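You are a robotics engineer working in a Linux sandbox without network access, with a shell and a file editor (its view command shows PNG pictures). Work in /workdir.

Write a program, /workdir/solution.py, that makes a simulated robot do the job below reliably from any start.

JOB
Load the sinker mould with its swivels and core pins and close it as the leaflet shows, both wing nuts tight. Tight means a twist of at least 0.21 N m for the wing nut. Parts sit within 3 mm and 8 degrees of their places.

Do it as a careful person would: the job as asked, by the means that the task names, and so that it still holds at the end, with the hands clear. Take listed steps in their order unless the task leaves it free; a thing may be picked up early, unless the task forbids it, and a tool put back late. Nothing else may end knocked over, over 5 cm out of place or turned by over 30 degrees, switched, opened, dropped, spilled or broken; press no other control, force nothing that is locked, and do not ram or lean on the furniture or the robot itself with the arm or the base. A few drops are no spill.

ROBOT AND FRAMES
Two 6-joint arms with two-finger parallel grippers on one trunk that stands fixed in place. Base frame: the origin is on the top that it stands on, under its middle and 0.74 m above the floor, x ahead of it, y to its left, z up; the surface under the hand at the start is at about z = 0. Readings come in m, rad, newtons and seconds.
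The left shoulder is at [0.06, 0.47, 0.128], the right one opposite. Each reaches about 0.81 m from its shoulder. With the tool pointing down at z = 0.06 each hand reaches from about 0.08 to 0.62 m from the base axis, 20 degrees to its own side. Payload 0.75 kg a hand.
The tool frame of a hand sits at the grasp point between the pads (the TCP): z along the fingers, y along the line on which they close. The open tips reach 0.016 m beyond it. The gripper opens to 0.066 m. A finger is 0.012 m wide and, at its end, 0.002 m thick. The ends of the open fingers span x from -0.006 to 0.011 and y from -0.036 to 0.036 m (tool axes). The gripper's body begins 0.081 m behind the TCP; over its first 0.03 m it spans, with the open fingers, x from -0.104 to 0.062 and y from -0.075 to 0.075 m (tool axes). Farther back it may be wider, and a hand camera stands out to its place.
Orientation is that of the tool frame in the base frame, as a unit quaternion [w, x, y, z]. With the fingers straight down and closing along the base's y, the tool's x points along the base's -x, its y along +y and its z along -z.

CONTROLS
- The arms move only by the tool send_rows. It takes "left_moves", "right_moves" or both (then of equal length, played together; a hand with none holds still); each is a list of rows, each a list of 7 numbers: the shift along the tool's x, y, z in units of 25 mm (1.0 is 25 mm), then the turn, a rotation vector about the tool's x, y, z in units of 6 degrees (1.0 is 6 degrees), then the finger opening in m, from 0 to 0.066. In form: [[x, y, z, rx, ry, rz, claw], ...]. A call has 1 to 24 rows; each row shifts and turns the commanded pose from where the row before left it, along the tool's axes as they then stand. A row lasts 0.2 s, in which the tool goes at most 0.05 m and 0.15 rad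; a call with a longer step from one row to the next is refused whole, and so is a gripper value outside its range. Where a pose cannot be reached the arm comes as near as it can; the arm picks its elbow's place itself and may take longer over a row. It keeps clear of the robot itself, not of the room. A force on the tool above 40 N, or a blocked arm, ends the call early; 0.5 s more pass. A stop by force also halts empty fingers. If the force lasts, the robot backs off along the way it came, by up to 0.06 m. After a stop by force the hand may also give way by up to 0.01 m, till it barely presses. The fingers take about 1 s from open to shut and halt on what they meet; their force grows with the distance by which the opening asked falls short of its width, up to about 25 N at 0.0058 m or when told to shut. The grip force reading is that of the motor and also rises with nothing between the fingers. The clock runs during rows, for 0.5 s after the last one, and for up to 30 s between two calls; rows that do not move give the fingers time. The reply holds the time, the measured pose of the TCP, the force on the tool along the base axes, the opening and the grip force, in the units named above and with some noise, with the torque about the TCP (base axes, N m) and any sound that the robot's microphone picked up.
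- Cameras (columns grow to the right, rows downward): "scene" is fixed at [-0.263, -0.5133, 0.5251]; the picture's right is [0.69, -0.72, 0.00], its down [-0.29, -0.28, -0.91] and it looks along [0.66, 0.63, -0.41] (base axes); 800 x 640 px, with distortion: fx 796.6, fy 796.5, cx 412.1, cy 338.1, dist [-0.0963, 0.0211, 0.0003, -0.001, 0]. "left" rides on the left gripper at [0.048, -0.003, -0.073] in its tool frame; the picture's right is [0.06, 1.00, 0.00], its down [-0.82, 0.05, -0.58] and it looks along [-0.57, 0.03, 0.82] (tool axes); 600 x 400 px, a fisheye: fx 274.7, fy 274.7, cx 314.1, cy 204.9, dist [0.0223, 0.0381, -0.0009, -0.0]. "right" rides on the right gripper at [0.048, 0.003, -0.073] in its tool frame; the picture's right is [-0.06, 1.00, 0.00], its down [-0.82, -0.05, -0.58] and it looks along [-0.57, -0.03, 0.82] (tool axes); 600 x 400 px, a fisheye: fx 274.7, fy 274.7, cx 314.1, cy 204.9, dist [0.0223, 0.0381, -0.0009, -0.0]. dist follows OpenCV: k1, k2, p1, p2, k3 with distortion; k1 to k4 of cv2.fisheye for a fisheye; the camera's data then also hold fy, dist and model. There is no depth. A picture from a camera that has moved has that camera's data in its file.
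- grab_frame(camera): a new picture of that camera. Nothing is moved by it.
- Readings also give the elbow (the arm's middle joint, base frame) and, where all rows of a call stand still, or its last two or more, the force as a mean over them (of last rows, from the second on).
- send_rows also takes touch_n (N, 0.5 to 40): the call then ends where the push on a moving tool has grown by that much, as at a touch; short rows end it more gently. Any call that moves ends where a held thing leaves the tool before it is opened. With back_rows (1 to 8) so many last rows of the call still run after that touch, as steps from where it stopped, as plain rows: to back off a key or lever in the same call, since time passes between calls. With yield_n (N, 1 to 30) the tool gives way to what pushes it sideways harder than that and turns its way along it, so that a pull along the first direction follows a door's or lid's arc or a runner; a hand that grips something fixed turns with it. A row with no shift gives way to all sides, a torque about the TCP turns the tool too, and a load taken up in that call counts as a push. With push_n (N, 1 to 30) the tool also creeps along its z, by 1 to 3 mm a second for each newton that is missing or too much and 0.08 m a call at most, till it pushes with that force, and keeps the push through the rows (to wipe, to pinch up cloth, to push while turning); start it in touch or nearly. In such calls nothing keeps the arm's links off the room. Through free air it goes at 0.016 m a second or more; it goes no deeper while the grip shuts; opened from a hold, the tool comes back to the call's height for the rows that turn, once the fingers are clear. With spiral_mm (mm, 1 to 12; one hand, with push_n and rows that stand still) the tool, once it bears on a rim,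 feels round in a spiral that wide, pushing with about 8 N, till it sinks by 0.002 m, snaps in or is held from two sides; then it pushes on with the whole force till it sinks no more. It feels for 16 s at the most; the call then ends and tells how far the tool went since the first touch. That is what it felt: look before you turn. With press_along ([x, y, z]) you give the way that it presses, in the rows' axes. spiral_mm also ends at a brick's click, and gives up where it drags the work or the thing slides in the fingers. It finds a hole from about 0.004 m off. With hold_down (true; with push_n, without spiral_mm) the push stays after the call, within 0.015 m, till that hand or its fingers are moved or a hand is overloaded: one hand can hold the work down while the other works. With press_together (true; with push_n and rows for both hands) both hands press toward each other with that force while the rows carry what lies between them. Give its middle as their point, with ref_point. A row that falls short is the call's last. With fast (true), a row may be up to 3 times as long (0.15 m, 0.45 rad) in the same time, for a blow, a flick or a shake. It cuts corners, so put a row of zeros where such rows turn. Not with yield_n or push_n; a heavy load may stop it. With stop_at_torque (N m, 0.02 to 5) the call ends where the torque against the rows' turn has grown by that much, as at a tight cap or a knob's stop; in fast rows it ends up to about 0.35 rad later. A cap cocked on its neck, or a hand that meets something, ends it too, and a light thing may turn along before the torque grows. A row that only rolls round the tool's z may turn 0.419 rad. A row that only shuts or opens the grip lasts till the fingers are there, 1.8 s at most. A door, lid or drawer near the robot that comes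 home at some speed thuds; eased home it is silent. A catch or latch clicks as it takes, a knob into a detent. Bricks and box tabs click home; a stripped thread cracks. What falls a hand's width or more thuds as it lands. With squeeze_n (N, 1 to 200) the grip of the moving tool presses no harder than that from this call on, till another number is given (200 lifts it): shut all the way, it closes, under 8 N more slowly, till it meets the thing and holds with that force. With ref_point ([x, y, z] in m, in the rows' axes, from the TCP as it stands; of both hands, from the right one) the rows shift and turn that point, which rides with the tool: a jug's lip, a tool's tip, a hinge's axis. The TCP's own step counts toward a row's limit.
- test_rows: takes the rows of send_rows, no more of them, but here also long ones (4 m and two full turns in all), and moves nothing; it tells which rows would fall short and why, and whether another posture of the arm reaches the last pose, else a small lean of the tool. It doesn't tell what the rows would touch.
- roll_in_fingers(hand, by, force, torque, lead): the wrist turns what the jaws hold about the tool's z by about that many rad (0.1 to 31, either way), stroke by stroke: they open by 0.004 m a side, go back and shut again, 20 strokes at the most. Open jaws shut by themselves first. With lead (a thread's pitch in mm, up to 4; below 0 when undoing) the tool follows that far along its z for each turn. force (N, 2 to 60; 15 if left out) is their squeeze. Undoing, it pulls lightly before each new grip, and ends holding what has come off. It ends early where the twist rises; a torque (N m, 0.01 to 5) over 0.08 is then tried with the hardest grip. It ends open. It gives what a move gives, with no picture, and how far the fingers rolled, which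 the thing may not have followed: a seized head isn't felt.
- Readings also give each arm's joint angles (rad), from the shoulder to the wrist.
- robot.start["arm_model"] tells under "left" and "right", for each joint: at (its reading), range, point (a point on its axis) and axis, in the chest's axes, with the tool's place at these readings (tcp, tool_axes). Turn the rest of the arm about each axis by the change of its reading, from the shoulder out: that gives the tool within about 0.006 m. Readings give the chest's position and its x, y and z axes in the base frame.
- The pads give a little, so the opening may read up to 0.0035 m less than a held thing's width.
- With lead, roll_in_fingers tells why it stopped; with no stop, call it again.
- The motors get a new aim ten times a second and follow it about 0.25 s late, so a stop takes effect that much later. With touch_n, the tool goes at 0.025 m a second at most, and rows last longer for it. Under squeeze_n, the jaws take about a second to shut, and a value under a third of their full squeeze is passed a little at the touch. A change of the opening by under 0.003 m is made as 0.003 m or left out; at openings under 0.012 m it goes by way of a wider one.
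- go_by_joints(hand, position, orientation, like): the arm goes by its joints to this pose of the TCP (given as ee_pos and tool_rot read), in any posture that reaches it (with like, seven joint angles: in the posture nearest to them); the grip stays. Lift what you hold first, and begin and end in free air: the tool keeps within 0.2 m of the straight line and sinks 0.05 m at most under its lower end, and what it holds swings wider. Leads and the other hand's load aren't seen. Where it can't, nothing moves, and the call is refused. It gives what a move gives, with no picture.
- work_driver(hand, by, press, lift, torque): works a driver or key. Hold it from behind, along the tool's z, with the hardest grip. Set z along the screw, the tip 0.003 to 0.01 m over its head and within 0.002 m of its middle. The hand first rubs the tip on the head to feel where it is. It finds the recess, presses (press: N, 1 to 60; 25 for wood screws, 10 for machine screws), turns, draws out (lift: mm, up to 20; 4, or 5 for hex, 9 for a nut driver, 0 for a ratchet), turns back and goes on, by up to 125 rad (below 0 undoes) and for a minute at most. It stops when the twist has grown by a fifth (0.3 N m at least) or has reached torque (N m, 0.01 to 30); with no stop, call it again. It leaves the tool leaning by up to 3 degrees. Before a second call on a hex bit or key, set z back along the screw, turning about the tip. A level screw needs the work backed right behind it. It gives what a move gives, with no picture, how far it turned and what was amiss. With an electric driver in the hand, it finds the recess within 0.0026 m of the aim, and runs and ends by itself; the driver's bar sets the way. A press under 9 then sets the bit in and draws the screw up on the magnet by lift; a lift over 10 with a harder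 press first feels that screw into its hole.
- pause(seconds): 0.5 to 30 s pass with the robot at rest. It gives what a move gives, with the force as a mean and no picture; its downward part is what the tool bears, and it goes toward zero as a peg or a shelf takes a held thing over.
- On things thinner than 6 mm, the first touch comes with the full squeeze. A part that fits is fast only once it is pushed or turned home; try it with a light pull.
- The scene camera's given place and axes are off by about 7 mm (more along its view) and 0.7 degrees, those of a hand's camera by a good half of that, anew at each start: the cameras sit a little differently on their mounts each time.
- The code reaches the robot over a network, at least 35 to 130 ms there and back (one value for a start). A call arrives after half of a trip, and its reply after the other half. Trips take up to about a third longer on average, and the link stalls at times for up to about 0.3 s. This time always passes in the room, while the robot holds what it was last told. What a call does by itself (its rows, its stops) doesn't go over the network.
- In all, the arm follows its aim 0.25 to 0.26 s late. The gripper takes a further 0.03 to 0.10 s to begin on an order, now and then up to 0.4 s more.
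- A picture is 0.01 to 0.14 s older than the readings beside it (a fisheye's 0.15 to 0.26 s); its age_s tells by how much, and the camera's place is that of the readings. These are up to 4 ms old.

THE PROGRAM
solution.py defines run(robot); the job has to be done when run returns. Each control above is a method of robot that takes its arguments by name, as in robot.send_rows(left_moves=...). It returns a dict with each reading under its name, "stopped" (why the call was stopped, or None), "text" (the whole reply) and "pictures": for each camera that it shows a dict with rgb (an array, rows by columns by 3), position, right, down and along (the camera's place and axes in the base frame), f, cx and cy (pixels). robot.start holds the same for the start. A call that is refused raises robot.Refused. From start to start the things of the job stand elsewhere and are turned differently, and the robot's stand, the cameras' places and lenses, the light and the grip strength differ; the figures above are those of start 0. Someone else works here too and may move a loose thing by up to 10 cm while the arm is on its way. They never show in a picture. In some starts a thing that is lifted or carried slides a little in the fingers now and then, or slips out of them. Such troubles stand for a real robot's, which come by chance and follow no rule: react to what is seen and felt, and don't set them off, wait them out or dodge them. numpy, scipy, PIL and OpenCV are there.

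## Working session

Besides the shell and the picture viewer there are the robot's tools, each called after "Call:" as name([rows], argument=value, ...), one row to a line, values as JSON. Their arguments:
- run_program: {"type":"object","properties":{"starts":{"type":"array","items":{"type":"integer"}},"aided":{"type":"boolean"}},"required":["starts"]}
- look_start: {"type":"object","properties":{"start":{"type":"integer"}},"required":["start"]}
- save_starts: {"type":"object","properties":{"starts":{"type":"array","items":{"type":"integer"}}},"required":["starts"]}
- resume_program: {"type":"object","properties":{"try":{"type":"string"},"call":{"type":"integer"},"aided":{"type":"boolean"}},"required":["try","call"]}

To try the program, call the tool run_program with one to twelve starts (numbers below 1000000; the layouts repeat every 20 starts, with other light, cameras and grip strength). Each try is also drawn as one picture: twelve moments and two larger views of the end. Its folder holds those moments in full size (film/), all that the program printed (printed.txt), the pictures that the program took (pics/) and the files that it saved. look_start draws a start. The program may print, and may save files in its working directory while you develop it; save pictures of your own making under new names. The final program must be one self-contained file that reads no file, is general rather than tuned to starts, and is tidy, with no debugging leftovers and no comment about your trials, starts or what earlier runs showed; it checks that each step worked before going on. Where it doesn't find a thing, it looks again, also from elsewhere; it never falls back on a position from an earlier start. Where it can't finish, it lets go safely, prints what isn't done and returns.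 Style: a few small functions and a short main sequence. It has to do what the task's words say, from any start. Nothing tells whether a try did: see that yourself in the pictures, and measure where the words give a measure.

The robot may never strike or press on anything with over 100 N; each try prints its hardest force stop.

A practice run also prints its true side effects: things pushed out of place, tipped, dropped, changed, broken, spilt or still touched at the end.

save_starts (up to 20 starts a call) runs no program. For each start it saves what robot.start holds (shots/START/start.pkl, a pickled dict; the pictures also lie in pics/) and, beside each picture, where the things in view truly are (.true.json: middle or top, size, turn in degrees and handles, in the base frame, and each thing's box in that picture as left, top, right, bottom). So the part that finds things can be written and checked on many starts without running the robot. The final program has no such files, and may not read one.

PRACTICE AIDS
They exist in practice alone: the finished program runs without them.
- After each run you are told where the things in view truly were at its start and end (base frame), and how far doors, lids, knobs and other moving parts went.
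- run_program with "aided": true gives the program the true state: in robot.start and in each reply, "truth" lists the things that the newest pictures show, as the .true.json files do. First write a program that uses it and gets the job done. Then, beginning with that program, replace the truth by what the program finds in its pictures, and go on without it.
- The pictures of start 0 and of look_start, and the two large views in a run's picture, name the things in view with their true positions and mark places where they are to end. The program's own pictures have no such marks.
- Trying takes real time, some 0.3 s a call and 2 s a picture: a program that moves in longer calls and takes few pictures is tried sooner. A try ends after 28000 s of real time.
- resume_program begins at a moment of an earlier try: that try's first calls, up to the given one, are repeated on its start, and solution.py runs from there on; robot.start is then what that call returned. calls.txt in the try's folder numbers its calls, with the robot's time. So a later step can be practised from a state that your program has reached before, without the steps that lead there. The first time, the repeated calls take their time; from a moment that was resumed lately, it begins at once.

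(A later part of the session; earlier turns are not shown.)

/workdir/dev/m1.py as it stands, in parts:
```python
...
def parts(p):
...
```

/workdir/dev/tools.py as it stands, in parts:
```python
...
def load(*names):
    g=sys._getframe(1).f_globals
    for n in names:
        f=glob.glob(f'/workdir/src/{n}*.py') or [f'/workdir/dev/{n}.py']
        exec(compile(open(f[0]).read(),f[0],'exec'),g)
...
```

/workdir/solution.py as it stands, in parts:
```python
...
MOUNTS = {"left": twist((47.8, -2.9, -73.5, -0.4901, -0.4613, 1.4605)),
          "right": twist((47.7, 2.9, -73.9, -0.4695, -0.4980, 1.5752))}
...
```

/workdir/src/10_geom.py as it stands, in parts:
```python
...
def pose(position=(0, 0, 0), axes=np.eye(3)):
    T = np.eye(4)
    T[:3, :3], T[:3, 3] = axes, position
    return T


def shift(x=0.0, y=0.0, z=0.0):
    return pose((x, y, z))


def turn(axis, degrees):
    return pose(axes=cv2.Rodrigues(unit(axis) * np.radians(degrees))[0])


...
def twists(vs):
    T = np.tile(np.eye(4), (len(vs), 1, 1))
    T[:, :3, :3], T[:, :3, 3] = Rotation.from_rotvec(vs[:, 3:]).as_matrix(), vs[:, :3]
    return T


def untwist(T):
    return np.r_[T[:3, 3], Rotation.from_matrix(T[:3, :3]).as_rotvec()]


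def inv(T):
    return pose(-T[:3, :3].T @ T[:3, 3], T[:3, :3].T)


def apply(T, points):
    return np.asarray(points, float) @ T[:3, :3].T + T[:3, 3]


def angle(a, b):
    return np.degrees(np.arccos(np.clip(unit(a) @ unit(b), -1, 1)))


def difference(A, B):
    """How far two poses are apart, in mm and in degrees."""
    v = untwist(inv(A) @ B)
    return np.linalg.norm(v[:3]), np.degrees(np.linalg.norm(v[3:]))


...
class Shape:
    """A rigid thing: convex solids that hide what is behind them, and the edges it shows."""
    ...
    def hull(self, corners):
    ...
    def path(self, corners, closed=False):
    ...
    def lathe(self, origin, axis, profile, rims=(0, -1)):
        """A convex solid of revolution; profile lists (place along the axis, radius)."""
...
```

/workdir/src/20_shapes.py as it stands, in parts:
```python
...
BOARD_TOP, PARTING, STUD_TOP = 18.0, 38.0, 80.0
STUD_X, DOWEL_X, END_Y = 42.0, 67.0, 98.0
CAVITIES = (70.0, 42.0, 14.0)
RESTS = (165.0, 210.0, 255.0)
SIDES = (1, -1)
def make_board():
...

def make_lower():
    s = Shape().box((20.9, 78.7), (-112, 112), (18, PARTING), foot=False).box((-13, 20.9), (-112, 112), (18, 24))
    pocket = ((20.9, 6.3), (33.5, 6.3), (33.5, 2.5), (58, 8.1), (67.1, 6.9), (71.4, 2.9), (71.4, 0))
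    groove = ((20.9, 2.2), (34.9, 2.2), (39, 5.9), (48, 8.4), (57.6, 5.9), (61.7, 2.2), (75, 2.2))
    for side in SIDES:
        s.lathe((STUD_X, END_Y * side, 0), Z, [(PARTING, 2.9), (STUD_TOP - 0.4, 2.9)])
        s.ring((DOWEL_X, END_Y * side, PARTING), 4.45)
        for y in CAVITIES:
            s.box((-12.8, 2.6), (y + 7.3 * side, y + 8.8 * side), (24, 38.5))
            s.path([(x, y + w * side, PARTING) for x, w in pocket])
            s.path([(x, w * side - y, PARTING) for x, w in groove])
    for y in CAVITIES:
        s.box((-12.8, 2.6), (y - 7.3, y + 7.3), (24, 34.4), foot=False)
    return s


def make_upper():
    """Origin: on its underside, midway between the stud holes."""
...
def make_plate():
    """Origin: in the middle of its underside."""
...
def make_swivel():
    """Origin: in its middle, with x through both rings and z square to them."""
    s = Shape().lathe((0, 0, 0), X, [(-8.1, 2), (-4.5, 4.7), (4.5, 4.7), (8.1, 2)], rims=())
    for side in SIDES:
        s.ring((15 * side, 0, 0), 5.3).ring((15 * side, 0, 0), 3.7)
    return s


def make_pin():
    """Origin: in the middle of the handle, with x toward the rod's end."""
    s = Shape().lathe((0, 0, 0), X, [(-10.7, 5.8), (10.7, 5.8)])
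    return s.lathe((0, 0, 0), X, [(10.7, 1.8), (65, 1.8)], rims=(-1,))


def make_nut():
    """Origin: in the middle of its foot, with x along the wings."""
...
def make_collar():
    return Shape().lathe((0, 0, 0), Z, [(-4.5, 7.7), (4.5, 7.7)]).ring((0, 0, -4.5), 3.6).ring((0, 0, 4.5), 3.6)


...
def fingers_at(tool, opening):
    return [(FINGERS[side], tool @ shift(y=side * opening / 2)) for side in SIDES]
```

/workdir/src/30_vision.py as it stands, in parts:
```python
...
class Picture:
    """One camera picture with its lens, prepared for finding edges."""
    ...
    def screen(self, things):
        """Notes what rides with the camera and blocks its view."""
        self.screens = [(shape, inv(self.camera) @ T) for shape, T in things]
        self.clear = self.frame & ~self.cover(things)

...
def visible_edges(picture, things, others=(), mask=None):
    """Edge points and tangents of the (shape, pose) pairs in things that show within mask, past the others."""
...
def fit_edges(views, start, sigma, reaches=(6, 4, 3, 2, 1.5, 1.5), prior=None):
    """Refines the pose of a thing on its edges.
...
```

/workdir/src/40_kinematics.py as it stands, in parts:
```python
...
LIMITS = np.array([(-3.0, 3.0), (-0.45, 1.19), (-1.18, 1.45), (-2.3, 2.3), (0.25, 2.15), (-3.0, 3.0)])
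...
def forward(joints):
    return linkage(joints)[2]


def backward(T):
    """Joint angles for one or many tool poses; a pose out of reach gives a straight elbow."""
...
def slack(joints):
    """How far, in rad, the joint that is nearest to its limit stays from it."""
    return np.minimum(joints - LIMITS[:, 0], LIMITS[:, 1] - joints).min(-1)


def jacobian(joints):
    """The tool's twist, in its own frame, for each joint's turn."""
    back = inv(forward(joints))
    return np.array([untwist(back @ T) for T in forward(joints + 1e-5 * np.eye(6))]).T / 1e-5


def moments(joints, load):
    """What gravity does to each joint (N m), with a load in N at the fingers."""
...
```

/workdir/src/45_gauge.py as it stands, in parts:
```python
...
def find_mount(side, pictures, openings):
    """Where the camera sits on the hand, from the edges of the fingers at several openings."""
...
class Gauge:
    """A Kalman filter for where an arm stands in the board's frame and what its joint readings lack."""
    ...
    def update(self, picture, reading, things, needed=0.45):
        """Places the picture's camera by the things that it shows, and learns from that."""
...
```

View /tmp/a.png

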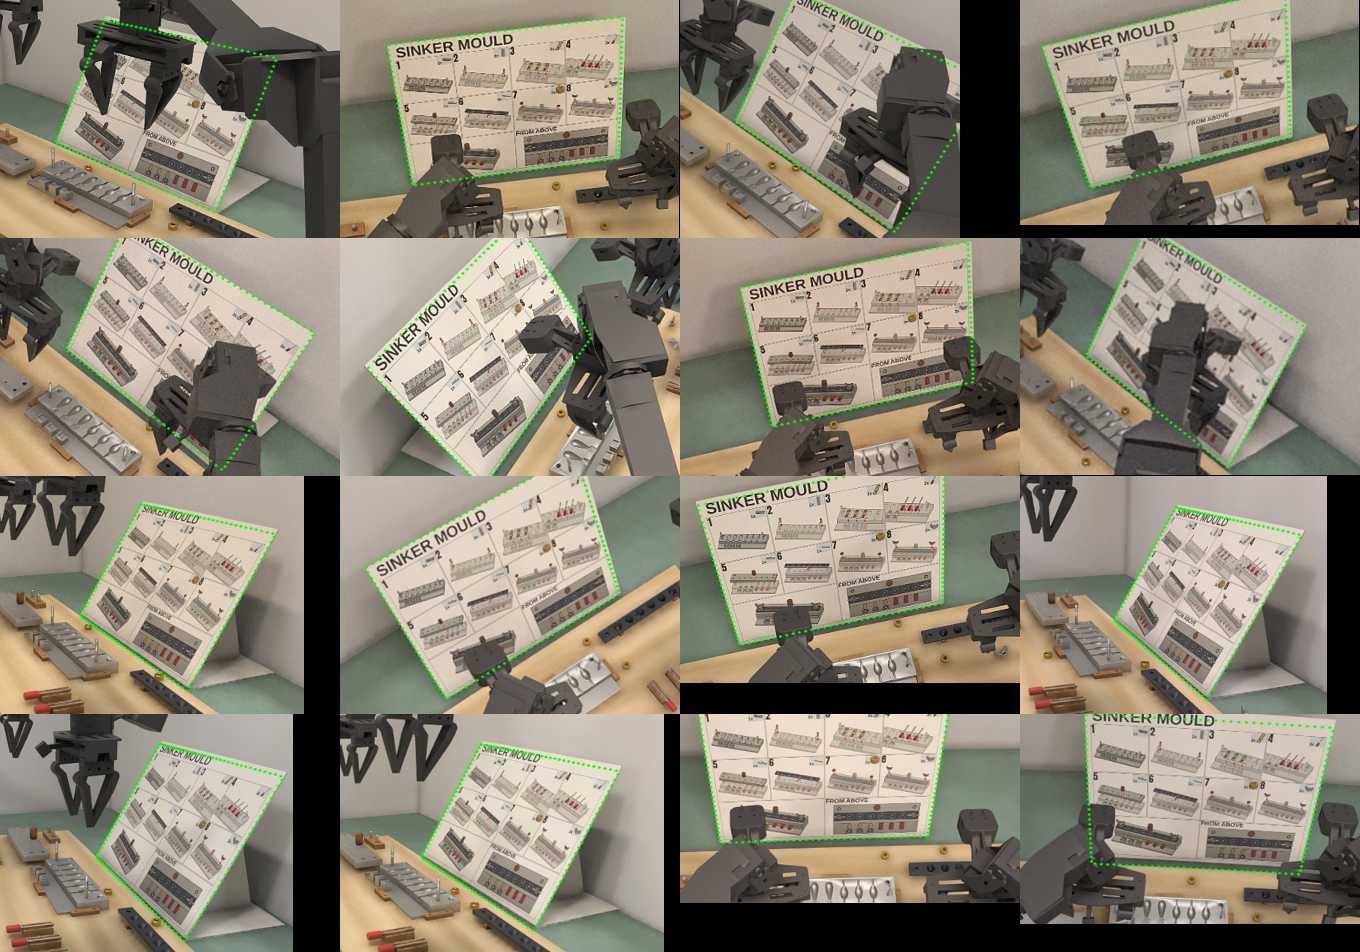

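```bash
cd /workdir && cat > src/25_kinds.py <<'E'


# --------------------------------------------------------------------- parts

PAD_X, TIP_Z = 3.4, 14.6


def pinch(point, closing, approach, depth):
    """The tool pose that has point between its pads, depth mm back from their tips."""
    return pose(point, np.c_[np.cross(closing, approach), closing, approach]) @ shift(-PAD_X, 0, depth - TIP_Z)


def pinches(point, closing, approach, depth, pitches, rolls=(0,)):
    """Grasps at point, pitched about the closing line and rolled about the line across it."""
    poses = [turn(np.cross(closing, approach), roll) @ turn(closing, pitch) for roll in rolls for pitch in pitches]
    return [pinch(point, side * T[:3, :3] @ closing, T[:3, :3] @ approach, depth) for T in poses for side in SIDES]


def turns(axis, count):
    return [turn(axis, 360 * k / count) for k in range(count)]


def products(first, second):
    return [A @ B for A in first for B in second]


@dataclass(eq=False)
class Kind:
    name: str
    shape: Shape
    width: float        # between the pads
    grasps: list        # tool poses in the part's frame
    alike: list         # motions that leave the part looking the same
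    rests: list         # its poses on a level surface through the origin
    squeeze: float = 12.0
    weight: float = 0.0


@dataclass(eq=False)
class Part:
    kind: Kind
    pose: np.ndarray = None     # None while its place is not known
    goal: np.ndarray = None
    fitted: bool = False

    @property
    def thing(self):
        return self.kind.shape, self.pose


DOWEL = Kind("dowel", Shape().lathe((0, 0, 0), Z, [(-13.2, 4), (13.2, 4)]), 8.0,
             pinches((0, 0, 8.5), Y, -Z, 4.5, range(0, 61, 5)), products(turns(Z, 24), turns(X, 2)),
             [shift(z=13.5), shift(z=4) @ turn(Y, 90)], squeeze=25)
SWIVEL = Kind("swivel", make_swivel(), 9.5, pinches((0, 0, 0), Y, -Z, 4, (0, 10, 20, 30), (-20, -10, 0, 10, 20)),
              products(turns(Z, 2), turns(X, 2)), [shift(z=4.7)])
PIN = Kind("core pin", make_pin(), 12.0, pinches((2, 0, 0), Y, -Z, 4, (-30, -15, 0, 15, 30)), turns(X, 36),
           [shift(z=5.8)], squeeze=20)
UPPER = Kind("upper half", make_upper(), 17.6,
             [T @ G for T in [shift(x=26) @ T for T in turns(Z, 24)] for G in pinches((0, 0, 30), Y, -Z, 9, (0, 10, 20, 30))],
             [np.eye(4)], [np.eye(4)], squeeze=200, weight=4.0)
PLATE = Kind("sprue plate", make_plate(), 26.0,
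             [G for y in (14, 20, 28) for G in pinches((0, y, 4.5), X, -Z, 3.5, range(-40, 41, 10))],
             turns(Z, 2), [np.eye(4)], squeeze=200, weight=1.5)
COLLAR = Kind("collar", make_collar(), 15.6, pinches((0, 0, 0.8), Y, -Z, 3.5, range(0, 51, 10)),
              products(turns(Z, 24), turns(X, 2)), [shift(z=4.5), shift(z=7.7) @ turn(Y, 90)])
NUT = Kind("wing nut", make_nut(), 30.6, pinches((0, 0, 13.3), X, -Z, 3, range(0, 181, 6)), turns(Z, 2),
           [np.eye(4), shift(z=9.0) @ turn(X, 118), shift(z=6.7) @ turn(X, 98)])


def make_parts():
    """The parts in the leaflet's order, at their places on the board, each with its goal."""
    studs = [(STUD_X, END_Y * side) for side in SIDES]
    return ([Part(DOWEL, shift(85, 310 + 20 * side, 34.5), shift(DOWEL_X, END_Y * side, 37.5)) for side in (-1, 1)]
            + [Part(SWIVEL, shift(-85, y, 30.3), shift(11.7, goal, 36)) for y, goal in zip(RESTS, CAVITIES[::-1])]
            + [Part(PIN, shift(-98.2, -y, 31.3), shift(8.8, -goal, 38)) for y, goal in zip(RESTS, CAVITIES[::-1])]
            + [Part(UPPER, shift(2, 255, 26), shift(STUD_X, 0, PARTING)),
               Part(PLATE, shift(95, -255, 26), shift(STUD_X, 0, 52))]
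            + [Part(COLLAR, None, shift(*stud, 64.5)) for stud in studs]
            + [Part(NUT, None, shift(*stud, 69)) for stud in studs])
E
sed -i '1i from dataclasses import dataclass\n' src/10_geom.py
cat > src/35_terrain.py <<'E'


# ------------------------------------------------------------------- terrain

class Terrain:
    """A height map of the table, one cell to the mm, and copies of it grown by several margins."""

    CORNER, CELLS = np.array([-460, -760]), (860, 1520)
    MARGINS = (0, 1, 2, 4, 7, 12, 20)

    def __init__(self, things):
        heights = np.zeros(self.CELLS, np.float32)
        for shape, T in things:
            for (planes, _, _), skin in zip(shape.hulls, shape.skins):
                self.raise_to(heights, planes @ inv(T), apply(T, skin))
        self.heights = heights
        self.grown = np.array([cv2.dilate(heights, np.ones((2 * m + 1,) * 2, np.uint8)) + m for m in self.MARGINS])

    def raise_to(self, heights, planes, skin):
        low, high = self.cell(skin.min(0)), self.cell(skin.max(0)) + 1
        cells = np.stack(np.meshgrid(*map(np.arange, low, high), indexing="ij"), -1) + self.CORNER
        room = 0.2 - cells @ planes[:, :2].T - planes[:, 3]
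        slope = np.where(np.abs(planes[:, 2]) < 1e-4, 1e-4, planes[:, 2])
        top, bottom = (room / slope)[..., slope > 0].min(-1), (room / slope)[..., slope < 0].max(-1)
        window = heights[low[0]:high[0], low[1]:high[1]]
        np.maximum(window, np.where(top > bottom, top - 0.2, 0), out=window)

    def cell(self, points):
        return np.clip(np.rint(points[..., :2] - self.CORNER).astype(int), 0, np.subtract(self.CELLS, 1))

    def height(self, points):
        return self.heights[tuple(np.moveaxis(self.cell(points), -1, 0))]

    def crowding(self, points, levels):
        """How deep the points reach into the margins of these levels, at worst, for each set of points."""
        i, j = np.moveaxis(self.cell(points), -1, 0)
        return np.maximum(self.grown[np.minimum(levels, len(self.MARGINS) - 1), i, j] - points[..., 2], 0).max(-1)


def hand_points(opening):
    """Points on the hand's outside in the tool's frame, and the level of margin that each needs."""
    points, levels = [], []
    for back, level in ((0, 0), (2, 0), (5, 0), (9, 1), (14, 1), (20, 2), (28, 2), (37, 2), (48, 3), (60, 3), (75, 3)):
        xs = np.linspace(-1.1 - 0.37 * min(back, 75), min(8.3 + 0.21 * back, 22), 4 + back // 8)
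        for y in np.linspace(0.1 * back, 2 + 0.46 * back, 2 + back // 14):
            points += [(x, side * (y + opening / 2), TIP_Z - back) for x in xs for side in SIDES]
        levels += [level] * (len(points) - len(levels))
    points += [(x, y, -81) for x in np.linspace(-40, 62, 9) for y in np.linspace(-75, 75, 12)]
    points += [(x, y, -86) for x in np.linspace(-104, -50, 5) for y in np.linspace(-40, 40, 7)]
    points += [(x, y, -115) for x in (-104, -20, 62) for y in (-45, 0, 45)]
    points += [(45 * np.cos(a), 45 * np.sin(a), z) for a in np.arange(8) * np.pi / 4 for z in (-150, -200, -230)]
    return np.array(points), np.array(levels + [3] * (len(points) - len(levels)))
E
python3 - <<'E'
p='/workdir/src/20_shapes.py'; s=open(p).read()
s=s.replace('''def make_lower():''','''def make_leaflet(half_width=210):
    """Origin: in the middle of its foot."""
    face = [(0, -half_width, 1), (0, half_width, 1), (154, half_width, 266), (154, -half_width, 266)]
    return Shape().path(face, closed=True).hull(face + [(190, y, 0) for y in (-half_width, half_width)])


def make_lower():''')
open(p,'w').write(s)
E
cat > src/50_arm.py <<'E'


# ----------------------------------------------------------------------- arm

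OPEN = 66.0
SAG = np.array([0, 2.8, 2.8, 6, 6, 0]) / 1000               # rad that a joint gives to one N m
FRICTION = np.array([4.3, 0.5, 2, 0.5, 1.3, 3]) / 1000      # rad by which an unloaded joint trails its aim
BINDING = 0.58                                              # the share of its sag that adds to that
STILL = np.zeros(6)


class Trouble(Exception):
    """A step did not work out as planned."""


class Arm:
    """Drives one arm in the board's frame, making up for its joints' sag, friction and offsets."""

    def __init__(self, robot, side):
        self.robot, self.side = robot, side
        start = robot.start
        self.shoulder = shift(*1000 * np.add(start["chest position"], start["arm_model"][side]["point"][1]))
        self.gauge = Gauge(self.shoulder, MOUNTS[side])
        self.trim, self.aim, self.asked = np.zeros(6), None, OPEN
        self.part, self.held = None, None
        self.read(start)

    def read(self, reply):
        axes = Rotation.from_quat(np.roll(reply[self.side + "_tool_rot"], -1)).as_matrix()
        self.reading = backward(inv(self.shoulder) @ pose(1000 * np.array(reply[self.side + "_ee_pos"]), axes))
        self.opening = 1000 * reply[self.side + "_opening"]
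        self.reply = reply

    @property
    def joints(self):
        return self.reading + self.gauge.offsets

    @property
    def tool(self):
        return self.gauge.stand @ forward(self.joints)

    def joints_for(self, tool):
        return backward(inv(self.gauge.stand) @ tool)

    def aim_for(self, joints, heading=STILL):
        """The aims that bring the arm to joints, each of them moving up (1), down (-1) or not at all (0)."""
        sag = SAG * moments(joints, self.part.kind.weight if self.part else 0)
        return joints - self.gauge.offsets - sag + heading * (FRICTION + BINDING * np.abs(sag)) + self.trim

    def take_over(self):
        """Sets the motors' aim afresh, to where the arm is."""
        self.aim = self.aim_for(self.joints)
        T = self.shoulder @ forward(self.aim)
        self.read(self.robot.go_by_joints(hand=self.side, position=(T[:3, 3] / 1000).tolist(),
                                          orientation=np.roll(Rotation.from_matrix(T[:3, :3]).as_quat(), 1).tolist()))

    def send(self, aims, **options):
        """Plays joint aims, a row for each."""
        poses = forward(np.vstack([self.aim, aims]))
        steps = [untwist(inv(A) @ B) for A, B in zip(poses, poses[1:])]
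        rows = [np.r_[s[:3] / 25, np.degrees(s[3:]) / 6, self.asked / 1000].round(6).tolist() for s in steps]
        for first in range(0, len(rows), 24):
            self.read(self.robot.send_rows(**{self.side + "_moves": rows[first:first + 24]}, **options))
            if self.reply["stopped"]:
                self.take_over()
                raise Trouble(f"the {self.side} arm was stopped")
        self.aim = aims[-1]

    def follow(self, path, free=True):
        """Runs through joint angles, a row for each, and ends with every joint amid its play."""
        start, headings, heading = self.joints, [], STILL
        for step in np.diff(np.vstack([start, path]), axis=0):
            heading = np.where(np.abs(step) > 1e-3 / len(path), np.sign(step), heading)
            headings.append(heading)
        aims = [self.aim_for(q, h) for q, h in zip(path, headings)]
        self.send([self.aim_for(start, headings[0])] + aims + [aims[-1]] * 2 + [self.aim_for(path[-1])])
        if free:
            self.trim += 0.25 * np.clip(path[-1] - self.joints, -0.008, 0.008)

    def swing(self, corners, pace=1.0):
        """Runs along straight lines in joint space through corners, easing in and out."""
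        line = np.vstack([np.linspace(a, b, 8, False) for a, b in zip([self.joints] + corners, corners)] + corners[-1:])
        poses = forward(line)
        steps = np.array([difference(A, B) for A, B in zip(poses, poses[1:])]) / (38, 7.5)
        rows = np.r_[0, np.cumsum(steps.max(1) + 1e-6)]
        n = int(rows[-1] / pace) + 4
        speed = np.minimum(np.minimum(np.arange(1, n + 1), np.arange(n, 0, -1)), 4)
        along = np.cumsum(speed) / speed.sum() * rows[-1]
        self.follow(np.array([np.interp(along, rows, column) for column in line.T]).T)

    def glide(self, tool, step=8.0, free=True):
        """Goes to tool along a straight line, by about step mm a row."""
        start = self.tool
        way = untwist(inv(start) @ tool)
        n = int(np.ceil(max(np.linalg.norm(way[:3]) / step, np.linalg.norm(way[3:]) / 0.08, 1)))
        self.follow(self.joints_for(start @ twists(np.outer(np.arange(1, n + 1) / n, way))), free)

    def settle(self, tool, within, point=(PAD_X, 0, TIP_Z), tries=8):
        """Brings a point of the tool to where it is at tool, within so many mm level and in height."""
        for _ in range(tries):
            miss = apply(tool, point) - apply(self.tool, point)
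            if abs(miss[2]) > within[1] or np.hypot(*miss[:2]) > 2 or difference(tool, self.tool)[1] > 0.8:
                self.glide(tool)
            elif np.hypot(*miss[:2]) > within[0]:
                self.nudge(miss, point)
            else:
                return True
        return False

    def nudge(self, way, point):
        """Shifts a point of the tool a little, level, by the wrist alone: its joints have little friction."""
        J, axes = jacobian(self.joints)[:, 3:5], self.tool[:3, :3]
        slopes = (axes @ (J[:3] + np.cross(J[3:].T, point).T))[:2]
        step = np.linalg.solve(slopes.T @ slopes + 900 * np.eye(2), slopes.T @ way[:2])
        self.send([self.aim + np.r_[0, 0, 0, step, 0]])

    def grip(self, opening, squeeze=None):
        self.asked = float(np.clip(opening, 0, OPEN))
        self.send([self.aim], **({"squeeze_n": squeeze} if squeeze else {}))

    def picture(self):
        return Picture(self.robot.grab_frame(camera=self.side)["pictures"][self.side])
E
cat > src/60_cell.py <<'E'


# ---------------------------------------------------------------------- cell

DOWN = turn(Y, 180)
BOARD, LOWER, LEAFLET = make_board(), make_lower(), make_leaflet()
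MAST = Shape().lathe((0, 0, 0), Z, [(0, 55), (500, 55)])


class Cell:
    """The two arms and what is known of the things on the table."""

    def __init__(self, robot):
        self.arms = [Arm(robot, side) for side in ("left", "right")]
        self.parts = make_parts()
        self.lower = np.eye(4)
        self.leaflet = (make_leaflet(270), shift(172, -18))
        self.active = None

    def things(self, without=None):
        """The (shape, pose) pairs of all that stands on the board."""
        carried = [arm.part for arm in self.arms] + [without]
        return [(BOARD, np.eye(4)), (LOWER, self.lower)] + [
            part.thing for part in self.parts if part.pose is not None and part not in carried]

    def terrain(self, without=None):
        arm = self.arms[0]
        return Terrain(self.things(without) + [self.leaflet, (MAST, arm.gauge.stand @ inv(arm.shoulder))])

    def look(self, arm):
        """A picture from the hand's camera, placed in the board's frame."""
        picture = arm.picture()
        picture.camera = arm.gauge.mount
        picture.screen(fingers_at(np.eye(4), arm.opening) + ([(arm.part.kind.shape, arm.held)] if arm.part else []))
        picture.share = arm.gauge.update(picture, arm.reading, self.things())
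        picture.tool, picture.fingers = arm.tool, fingers_at(arm.tool, arm.opening)
        return picture

    def get_bearings(self, arm):
        """Finds where the camera sits on the hand and where the board lies."""
        arm.take_over()
        pictures, openings = [], []
        for opening in (14, 36, OPEN):
            arm.grip(opening)
            arm.send([arm.aim] * 2)
            pictures.append(arm.picture())
            openings.append(arm.opening)
        mount, _ = find_mount(arm.side, pictures, openings)
        picture = pictures[-1]
        picture.camera = mount
        picture.screen(fingers_at(np.eye(4), arm.opening))
        gauges = [Gauge(shift(-360, y) @ arm.shoulder, mount) for y in (-120, -60, 0, 60, 120)]
        for gauge in gauges:
            gauge.covariance[1, 1] = 30 ** 2
        shares = [gauge.update(picture, arm.reading, self.things(), 0) for gauge in gauges]
        arm.gauge = gauges[np.argmax(shares)]
        return max(shares)

    def strain(self, arm, tools, opening, terrain):
        """How awkward each of these tool poses is; infinite where the arm cannot take it."""
        shape, tools = tools.shape[:-2], tools.reshape(-1, 4, 4)
        joints = arm.joints_for(tools)
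        cost = np.full(len(tools), np.inf)
        ok = np.flatnonzero((slack(joints) > 0) & (tools[:, 2, 2] < -0.05))
        local, levels = hand_points(opening)
        points = local @ tools[ok, :3, :3].transpose(0, 2, 1) + tools[ok, None, :3, 3]
        hard, near, fair = (terrain.crowding(points, levels + k) for k in range(3))
        tilt, q = np.arccos(-tools[ok, 2, 2]), joints[ok]
        cost[ok] = (np.where(hard > 0, np.inf, 0) + 0.6 * np.minimum(near, 2) + 0.1 * np.minimum(fair, 3) + 1.5 * tilt ** 2
                    + 6 * np.maximum(0.3 - slack(q), 0) + 0.3 * q[:, 3] ** 2 + 0.03 * q[:, 5] ** 2)
        return cost.reshape(shape)

    def park(self, arm):
        self.travel(arm, arm.gauge.stand @ shift(340, 0, 90) @ DOWN)

    def use(self, arm):
        """Gets the other arm out of this one's way."""
        if self.active is not arm:
            self.park(self.arms[arm is self.arms[0]])
            self.active = arm

    def travel(self, arm, tool):
        """Takes the hand to tool, over whatever is in the way."""
        terrain, (local, levels) = self.terrain(), hand_points(max(arm.opening, arm.asked))
        levels = np.maximum(levels + 1, 4)
        if arm.part:
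            local = np.vstack([local] + [apply(arm.held, skin) for skin in arm.part.kind.shape.skins])
            levels = np.pad(levels, (0, len(local) - len(levels)), constant_values=4)
        end, ways = np.clip(arm.joints_for(tool), *LIMITS.T), []
        for level in (0, 70, 90, 110, 135, 160, 200):
            raised = [shift(z=max(level - T[2, 3], 0)) @ T for T in (arm.tool, tool)]
            corners = [np.clip(arm.joints_for(T), *LIMITS.T) for T in raised] + [end]
            for corner, q in zip(corners, (arm.joints, end)):
                corner[5] = q[5] if abs(corner[5] - q[5]) > 2 else corner[5]
            poses = arm.gauge.stand @ forward(np.linspace(corners[0], corners[1], 60))
            points = local @ poses[:, :3, :3].transpose(0, 2, 1) + poses[:, None, :3, 3]
            ways.append((terrain.crowding(points, levels).max(), level, corners))
            if ways[-1][0] == 0:
                break
        arm.swing(min(ways, key=lambda way: way[:2])[2], 0.6 if arm.part else 0.9)

    def refit(self, shape, T, pictures, frame, sigma, others=(), reaches=(5, 3, 2, 1.5, 1.5)):
        """Refines a pose T in pictures; sigma is its doubt along and about the axes of frame."""
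        moved = frame
        for some in (reaches[:2], reaches[2:]):
            views = []
            for picture in pictures:
                points, tangents = visible_edges(picture, [(shape, moved @ inv(frame) @ T)],
                                                 list(others) + picture.fingers, picture.frame)
                views.append((picture, apply(inv(moved), points), tangents @ moved[:3, :3]))
            moved, share, _ = fit_edges(views, moved, sigma, some, prior=frame)
        return moved @ inv(frame) @ T, share

    def plan(self, part, goal):
        """The arm, the grasp and the two tool poses that take a part to goal with the least strain."""
        kind, terrain, plans = part.kind, self.terrain(part), []
        grasps = np.array(kind.alike)[:, None] @ np.array(kind.grasps)
        for arm in self.arms:
            take = self.strain(arm, part.pose @ grasps, kind.width + 7, terrain)
            put = self.strain(arm, goal @ grasps, kind.width + 4, terrain)
            g = (take.min(0) + put.min(0)).argmin()
            plans.append((take[:, g].min() + put[:, g].min(), arm, kind.grasps[g],
                          part.pose @ kind.alike[take[:, g].argmin()], goal @ kind.alike[put[:, g].argmin()]))
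        return min(plans, key=lambda plan: plan[0])
E
cat > /tmp/t.py <<'E'
import sys; sys.path.insert(0,'/workdir/dev')
from tools import *
load('10','20','25','30','35','40','45','50','60')
class R: pass
YB={0:110,18:110,5:60,17:-40,13:-90}
def fake(st):
    r=R(); r.start=pickle.load(open(f'shots/{st}/start.pkl','rb')); c=Cell(r)
    for a in c.arms: a.gauge.stand=shift(-360,-YB.get(st,10))@a.shoulder
    return c
def desc(a,T): return 'tilt %2d az %4d q %s'%(angle(T[:3,2],-Z),np.degrees(np.arctan2(T[1,0],T[0,0])),a.joints_for(T))
if __name__=='__main__':
  for st in (1,0,13):
    c=fake(st); print('start',st)
    for p in c.parts[:10]:
        t=time.time(); cost,a,g,A,B=c.plan(p,p.goal)
        print('%-12s %5.2f %-5s'%(p.kind.name,cost,a.side),desc(a,A@g),'|',desc(a,B@g),'%.1fs'%(time.time()-t)); p.pose=p.goal
E
python3 /tmp/t.py
```

```text
start 1
dowel         2.84 left  tilt 40 az -165 q [-0.25  0.77 -0.43 -0.34  1.85 -0.5 ] | tilt 40 az -105 q [-0.81  1.02 -0.93 -0.64  1.15 -1.95] 0.2s
dowel         0.11 left  tilt 10 az  164 q [-0.32  0.42  0.03 -0.01  1.3  -0.05] | tilt 10 az  180 q [-0.73  0.76 -0.58 -0.12  1.52 -0.71] 0.1s
swivel        0.20 left  tilt  0 az  179 q [-0.93  0.2   0.39  0.    0.97 -0.93] | tilt  0 az  179 q [-0.96  0.77 -0.58  0.    1.38 -0.96] 0.1s
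swivel        0.20 left  tilt  0 az  179 q [-0.85  0.11  0.53  0.    0.93 -0.85] | tilt  0 az  179 q [-0.92  0.68 -0.41  0.    1.31 -0.92] 0.1s
swivel        0.47 left  tilt  0 az  179 q [-0.75  0.02  0.65  0.    0.9  -0.75] | tilt  0 az    0 q [-0.9   0.58 -0.24  0.    1.23  2.24] 0.1s
core pin      0.06 right tilt  0 az  180 q [0.99 0.23 0.35 0.   0.99 0.99] | tilt  0 az  180 q [ 0.98  0.85 -0.73  0.    1.46  0.98] 0.1s
core pin      0.05 right tilt  0 az  180 q [0.92 0.13 0.5  0.   0.94 0.92] | tilt  0 az  180 q [ 0.95  0.74 -0.53  0.    1.36  0.95] 0.1s
core pin      0.31 right tilt  0 az    0 q [ 0.84  0.02  0.65  0.    0.91 -2.3 ] | tilt  0 az    0 q [ 0.93  0.63 -0.34  0.    1.28 -2.21] 0.1s
upper half    0.10 left  tilt 10 az  134 q [-0.54  0.14  0.42 -0.06  0.85  0.28] | tilt 10 az  134 q [-0.9   0.81 -0.73  0.02  1.33 -0.12] 0.1s
sprue plate   0.32 right tilt  0 az  -90 q [ 0.58  0.5  -0.09  0.    1.16 -1.  ] | tilt  0 az   89 q [ 0.92  0.85 -0.8   0.    1.52  2.49] 0.1s
start 0
dowel         0.43 left  tilt 10 az  164 q [-0.17  0.16  0.42 -0.02  0.82  0.1 ] | tilt 10 az  179 q [-0.94  0.87 -0.79  0.14  1.39 -0.96] 0.1s
dowel         0.10 left  tilt 10 az  180 q [-0.07  0.36  0.13 -0.01  1.26 -0.07] | tilt 10 az  180 q [-0.57  0.53 -0.17 -0.1   1.36 -0.55] 0.1s
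swivel        0.19 left  tilt  0 az  179 q [-0.73 -0.    0.68  0.    0.9  -0.73] | tilt  0 az  179 q [-0.83  0.49 -0.08  0.    1.16 -0.83] 0.1s
swivel        0.18 left  tilt  0 az  179 q [-0.6  -0.09  0.78  0.    0.88 -0.6 ] | tilt  0 az  179 q [-0.79  0.42  0.03  0.    1.12 -0.79] 0.1s
swivel        0.51 left  tilt  0 az  179 q [-0.45 -0.16  0.85  0.    0.87 -0.45] | tilt  0 az    0 q [-0.75  0.35  0.14  0.    1.07  2.39] 0.1s
core pin      0.07 left  tilt  0 az  180 q [-1.19  0.86 -0.74  0.    1.45 -1.19] | tilt  0 az  180 q [-0.87  0.55 -0.19  0.    1.21 -0.87] 0.1s
core pin      0.23 left  tilt 10 az  180 q [-1.2   0.91 -0.82 -0.06  1.32 -1.19] | tilt  0 az  180 q [-0.91  0.62 -0.32  0.    1.27 -0.91] 0.1s
core pin      0.38 right tilt 15 az  180 q [ 1.13  0.19  0.43 -0.32  0.86  1.33] | tilt 17 az  177 q [ 1.07  0.75 -0.53 -0.17  1.07  1.15] 0.1s
upper half    0.00 left  tilt  0 az  149 q [-0.31  0.11  0.44  0.    1.02  0.21] | tilt  0 az  149 q [-0.77  0.63 -0.42  0.    1.36 -0.25] 0.1s
sprue plate    inf left  tilt 40 az   90 q [-0.87  1.27 -1.37 -0.47  1.15  0.78] | tilt 40 az   90 q [-0.56  0.34  0.27 -0.9   0.77  1.62] 0.1s
start 13
dowel          inf left  tilt  0 az  149 q [-0.61  0.49 -0.12  0.    1.19 -0.09] | tilt  0 az  180 q [-1.06  1.21 -1.37  0.    1.74 -1.06] 0.1s
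dowel         0.43 left  tilt 10 az  149 q [-0.54  0.32  0.17  0.    0.9  -0.02] | tilt 10 az  179 q [-0.95  0.89 -0.83  0.14  1.41 -0.96] 0.1s
swivel        0.87 right tilt 10 az    0 q [ 1.26  0.91 -0.82 -0.17  1.43 -1.86] | tilt 10 az  180 q [ 0.84  0.7  -0.44  0.13  1.43  0.82] 0.1s
swivel        1.20 left  tilt 10 az  179 q [-1.06  0.43  0.06  0.09  1.24 -1.09] | tilt 10 az    0 q [-1.    0.9  -0.82 -0.1   1.35  2.15] 0.1s
swivel        0.83 left  tilt  0 az  179 q [-0.95  0.23  0.36  0.    0.98 -0.95] | tilt  0 az    0 q [-1.01  0.95 -0.93  0.    1.55  2.13] 0.1s
core pin      0.04 right tilt  0 az  180 q [0.8  0.01 0.66 0.   0.9  0.8 ] | tilt  0 az  180 q [ 0.86  0.53 -0.16  0.    1.2   0.86] 0.1s
core pin      0.03 right tilt  0 az  180 q [ 0.69 -0.08  0.76  0.    0.88  0.69] | tilt  0 az  180 q [ 0.82  0.46 -0.05  0.    1.15  0.82] 0.1s
core pin      0.39 right tilt 10 az    0 q [ 0.68 -0.1   0.81 -0.16  0.98 -2.36] | tilt  0 az    0 q [ 0.79  0.39  0.08  0.    1.1  -2.35] 0.1s
upper half    1.23 left  tilt 30 az  104 q [-0.6   0.21  0.4  -0.59  0.63  1.13] | tilt 30 az  104 q [-0.94  0.93 -0.89 -0.21  1.05  0.43] 0.1s
sprue plate   0.16 right tilt  0 az  -90 q [ 0.38  0.36  0.14  0.    1.06 -1.19] | tilt  0 az  -90 q [ 0.88  0.7  -0.53  0.    1.4  -0.69] 0.1s
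```

```bash
cd /workdir && ls -la . src dev && cat build.py && wc -l src/*.py
```

```text
.:
total 68
drwxr-xr-x  8 agent agent  4096 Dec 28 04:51 .
drwxr-xr-x 22 root  root   4096 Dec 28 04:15 ..
-rw-r--r--  1 agent agent   316 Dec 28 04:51 build.py
drwxr-xr-x  2 agent agent  4096 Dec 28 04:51 dev
drwxr-xr-x  2 agent agent  4096 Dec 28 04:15 pics
drwxr-xr-x 16 agent agent  4096 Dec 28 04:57 runs
drwxr-xr-x 22 agent agent  4096 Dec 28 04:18 shots
-rw-r--r--  1 agent agent 28386 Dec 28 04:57 solution.py
drwxr-xr-x  2 agent agent  4096 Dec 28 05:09 src
drwxr-xr-x  3 agent agent  4096 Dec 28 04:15 start0

dev:
total 381060
drwxr-xr-x 2 agent agent      4096 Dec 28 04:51 .
drwxr-xr-x 8 agent agent      4096 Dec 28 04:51 ..
-rw-r--r-- 1 agent agent    529751 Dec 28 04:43 armdata.pkl
-rw-r--r-- 1 agent agent      2845 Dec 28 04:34 ba.py
-rw-r--r-- 1 agent agent      2674 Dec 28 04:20 base0.py
-rw-r--r-- 1 agent agent      2250 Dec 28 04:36 fing.py
-rw-r--r-- 1 agent agent      1187 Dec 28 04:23 kin.py
-rw-r--r-- 1 agent agent       570 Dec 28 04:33 m0.py
-rw-r--r-- 1 agent agent      3568 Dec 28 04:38 m1.py
-rw-r--r-- 1 agent agent      1027 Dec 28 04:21 mont.py
-rw-r--r-- 1 agent agent      2632 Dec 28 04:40 par.pkl
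-rw-r--r-- 1 agent agent      2632 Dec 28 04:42 par1.0.pkl
-rw-r--r-- 1 agent agent      2632 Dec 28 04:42 par1.01.pkl
-rw-r--r-- 1 agent agent      2632 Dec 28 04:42 par2.2.pkl
-rw-r--r-- 1 agent agent      1331 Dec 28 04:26 plot.py
-rw-r--r-- 1 agent agent      2952 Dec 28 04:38 tools.py
-rw-r--r-- 1 agent agent 158290994 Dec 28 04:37 views.pkl
-rw-r--r-- 1 agent agent  83829146 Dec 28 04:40 views2.pkl
-rw-r--r-- 1 agent agent 147479305 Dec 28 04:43 views3.pkl
-rw-r--r-- 1 agent agent       746 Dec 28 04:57 x1.py

src:
total 72
drwxr-xr-x 2 agent agent 4096 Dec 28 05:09 .
drwxr-xr-x 8 agent agent 4096 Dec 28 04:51 ..
-rw-r--r-- 1 agent agent 6412 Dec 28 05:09 10_geom.py
-rw-r--r-- 1 agent agent 5062 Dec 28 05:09 20_shapes.py
-rw-r--r-- 1 agent agent 3739 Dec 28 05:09 25_kinds.py
-rw-r--r-- 1 agent agent 9916 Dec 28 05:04 30_vision.py
-rw-r--r-- 1 agent agent 2907 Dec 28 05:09 35_terrain.py
-rw-r--r-- 1 agent agent 3154 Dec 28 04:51 40_kinematics.py
-rw-r--r-- 1 agent agent 5316 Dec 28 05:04 45_gauge.py
-rw-r--r-- 1 agent agent 5982 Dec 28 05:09 50_arm.py
-rw-r--r-- 1 agent agent 6375 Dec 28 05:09 60_cell.py
import sys,glob
parts=sorted(glob.glob('/workdir/src/*.py'))
out=''.join(open(p).read() for p in parts)
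for a in sys.argv[1:]:
    out+='\n\n'+(a if '=' in a else open(f'/workdir/dev/{a}.py').read())
open('/workdir/solution.py','w').write(out)
compile(out,'solution.py','exec'); print(len(out.splitlines()),'lines')
  162 src/10_geom.py
  118 src/20_shapes.py
   79 src/25_kinds.py
  185 src/30_vision.py
   52 src/35_terrain.py
   66 src/40_kinematics.py
   97 src/45_gauge.py
  122 src/50_arm.py
  124 src/60_cell.py
 1005 total
```

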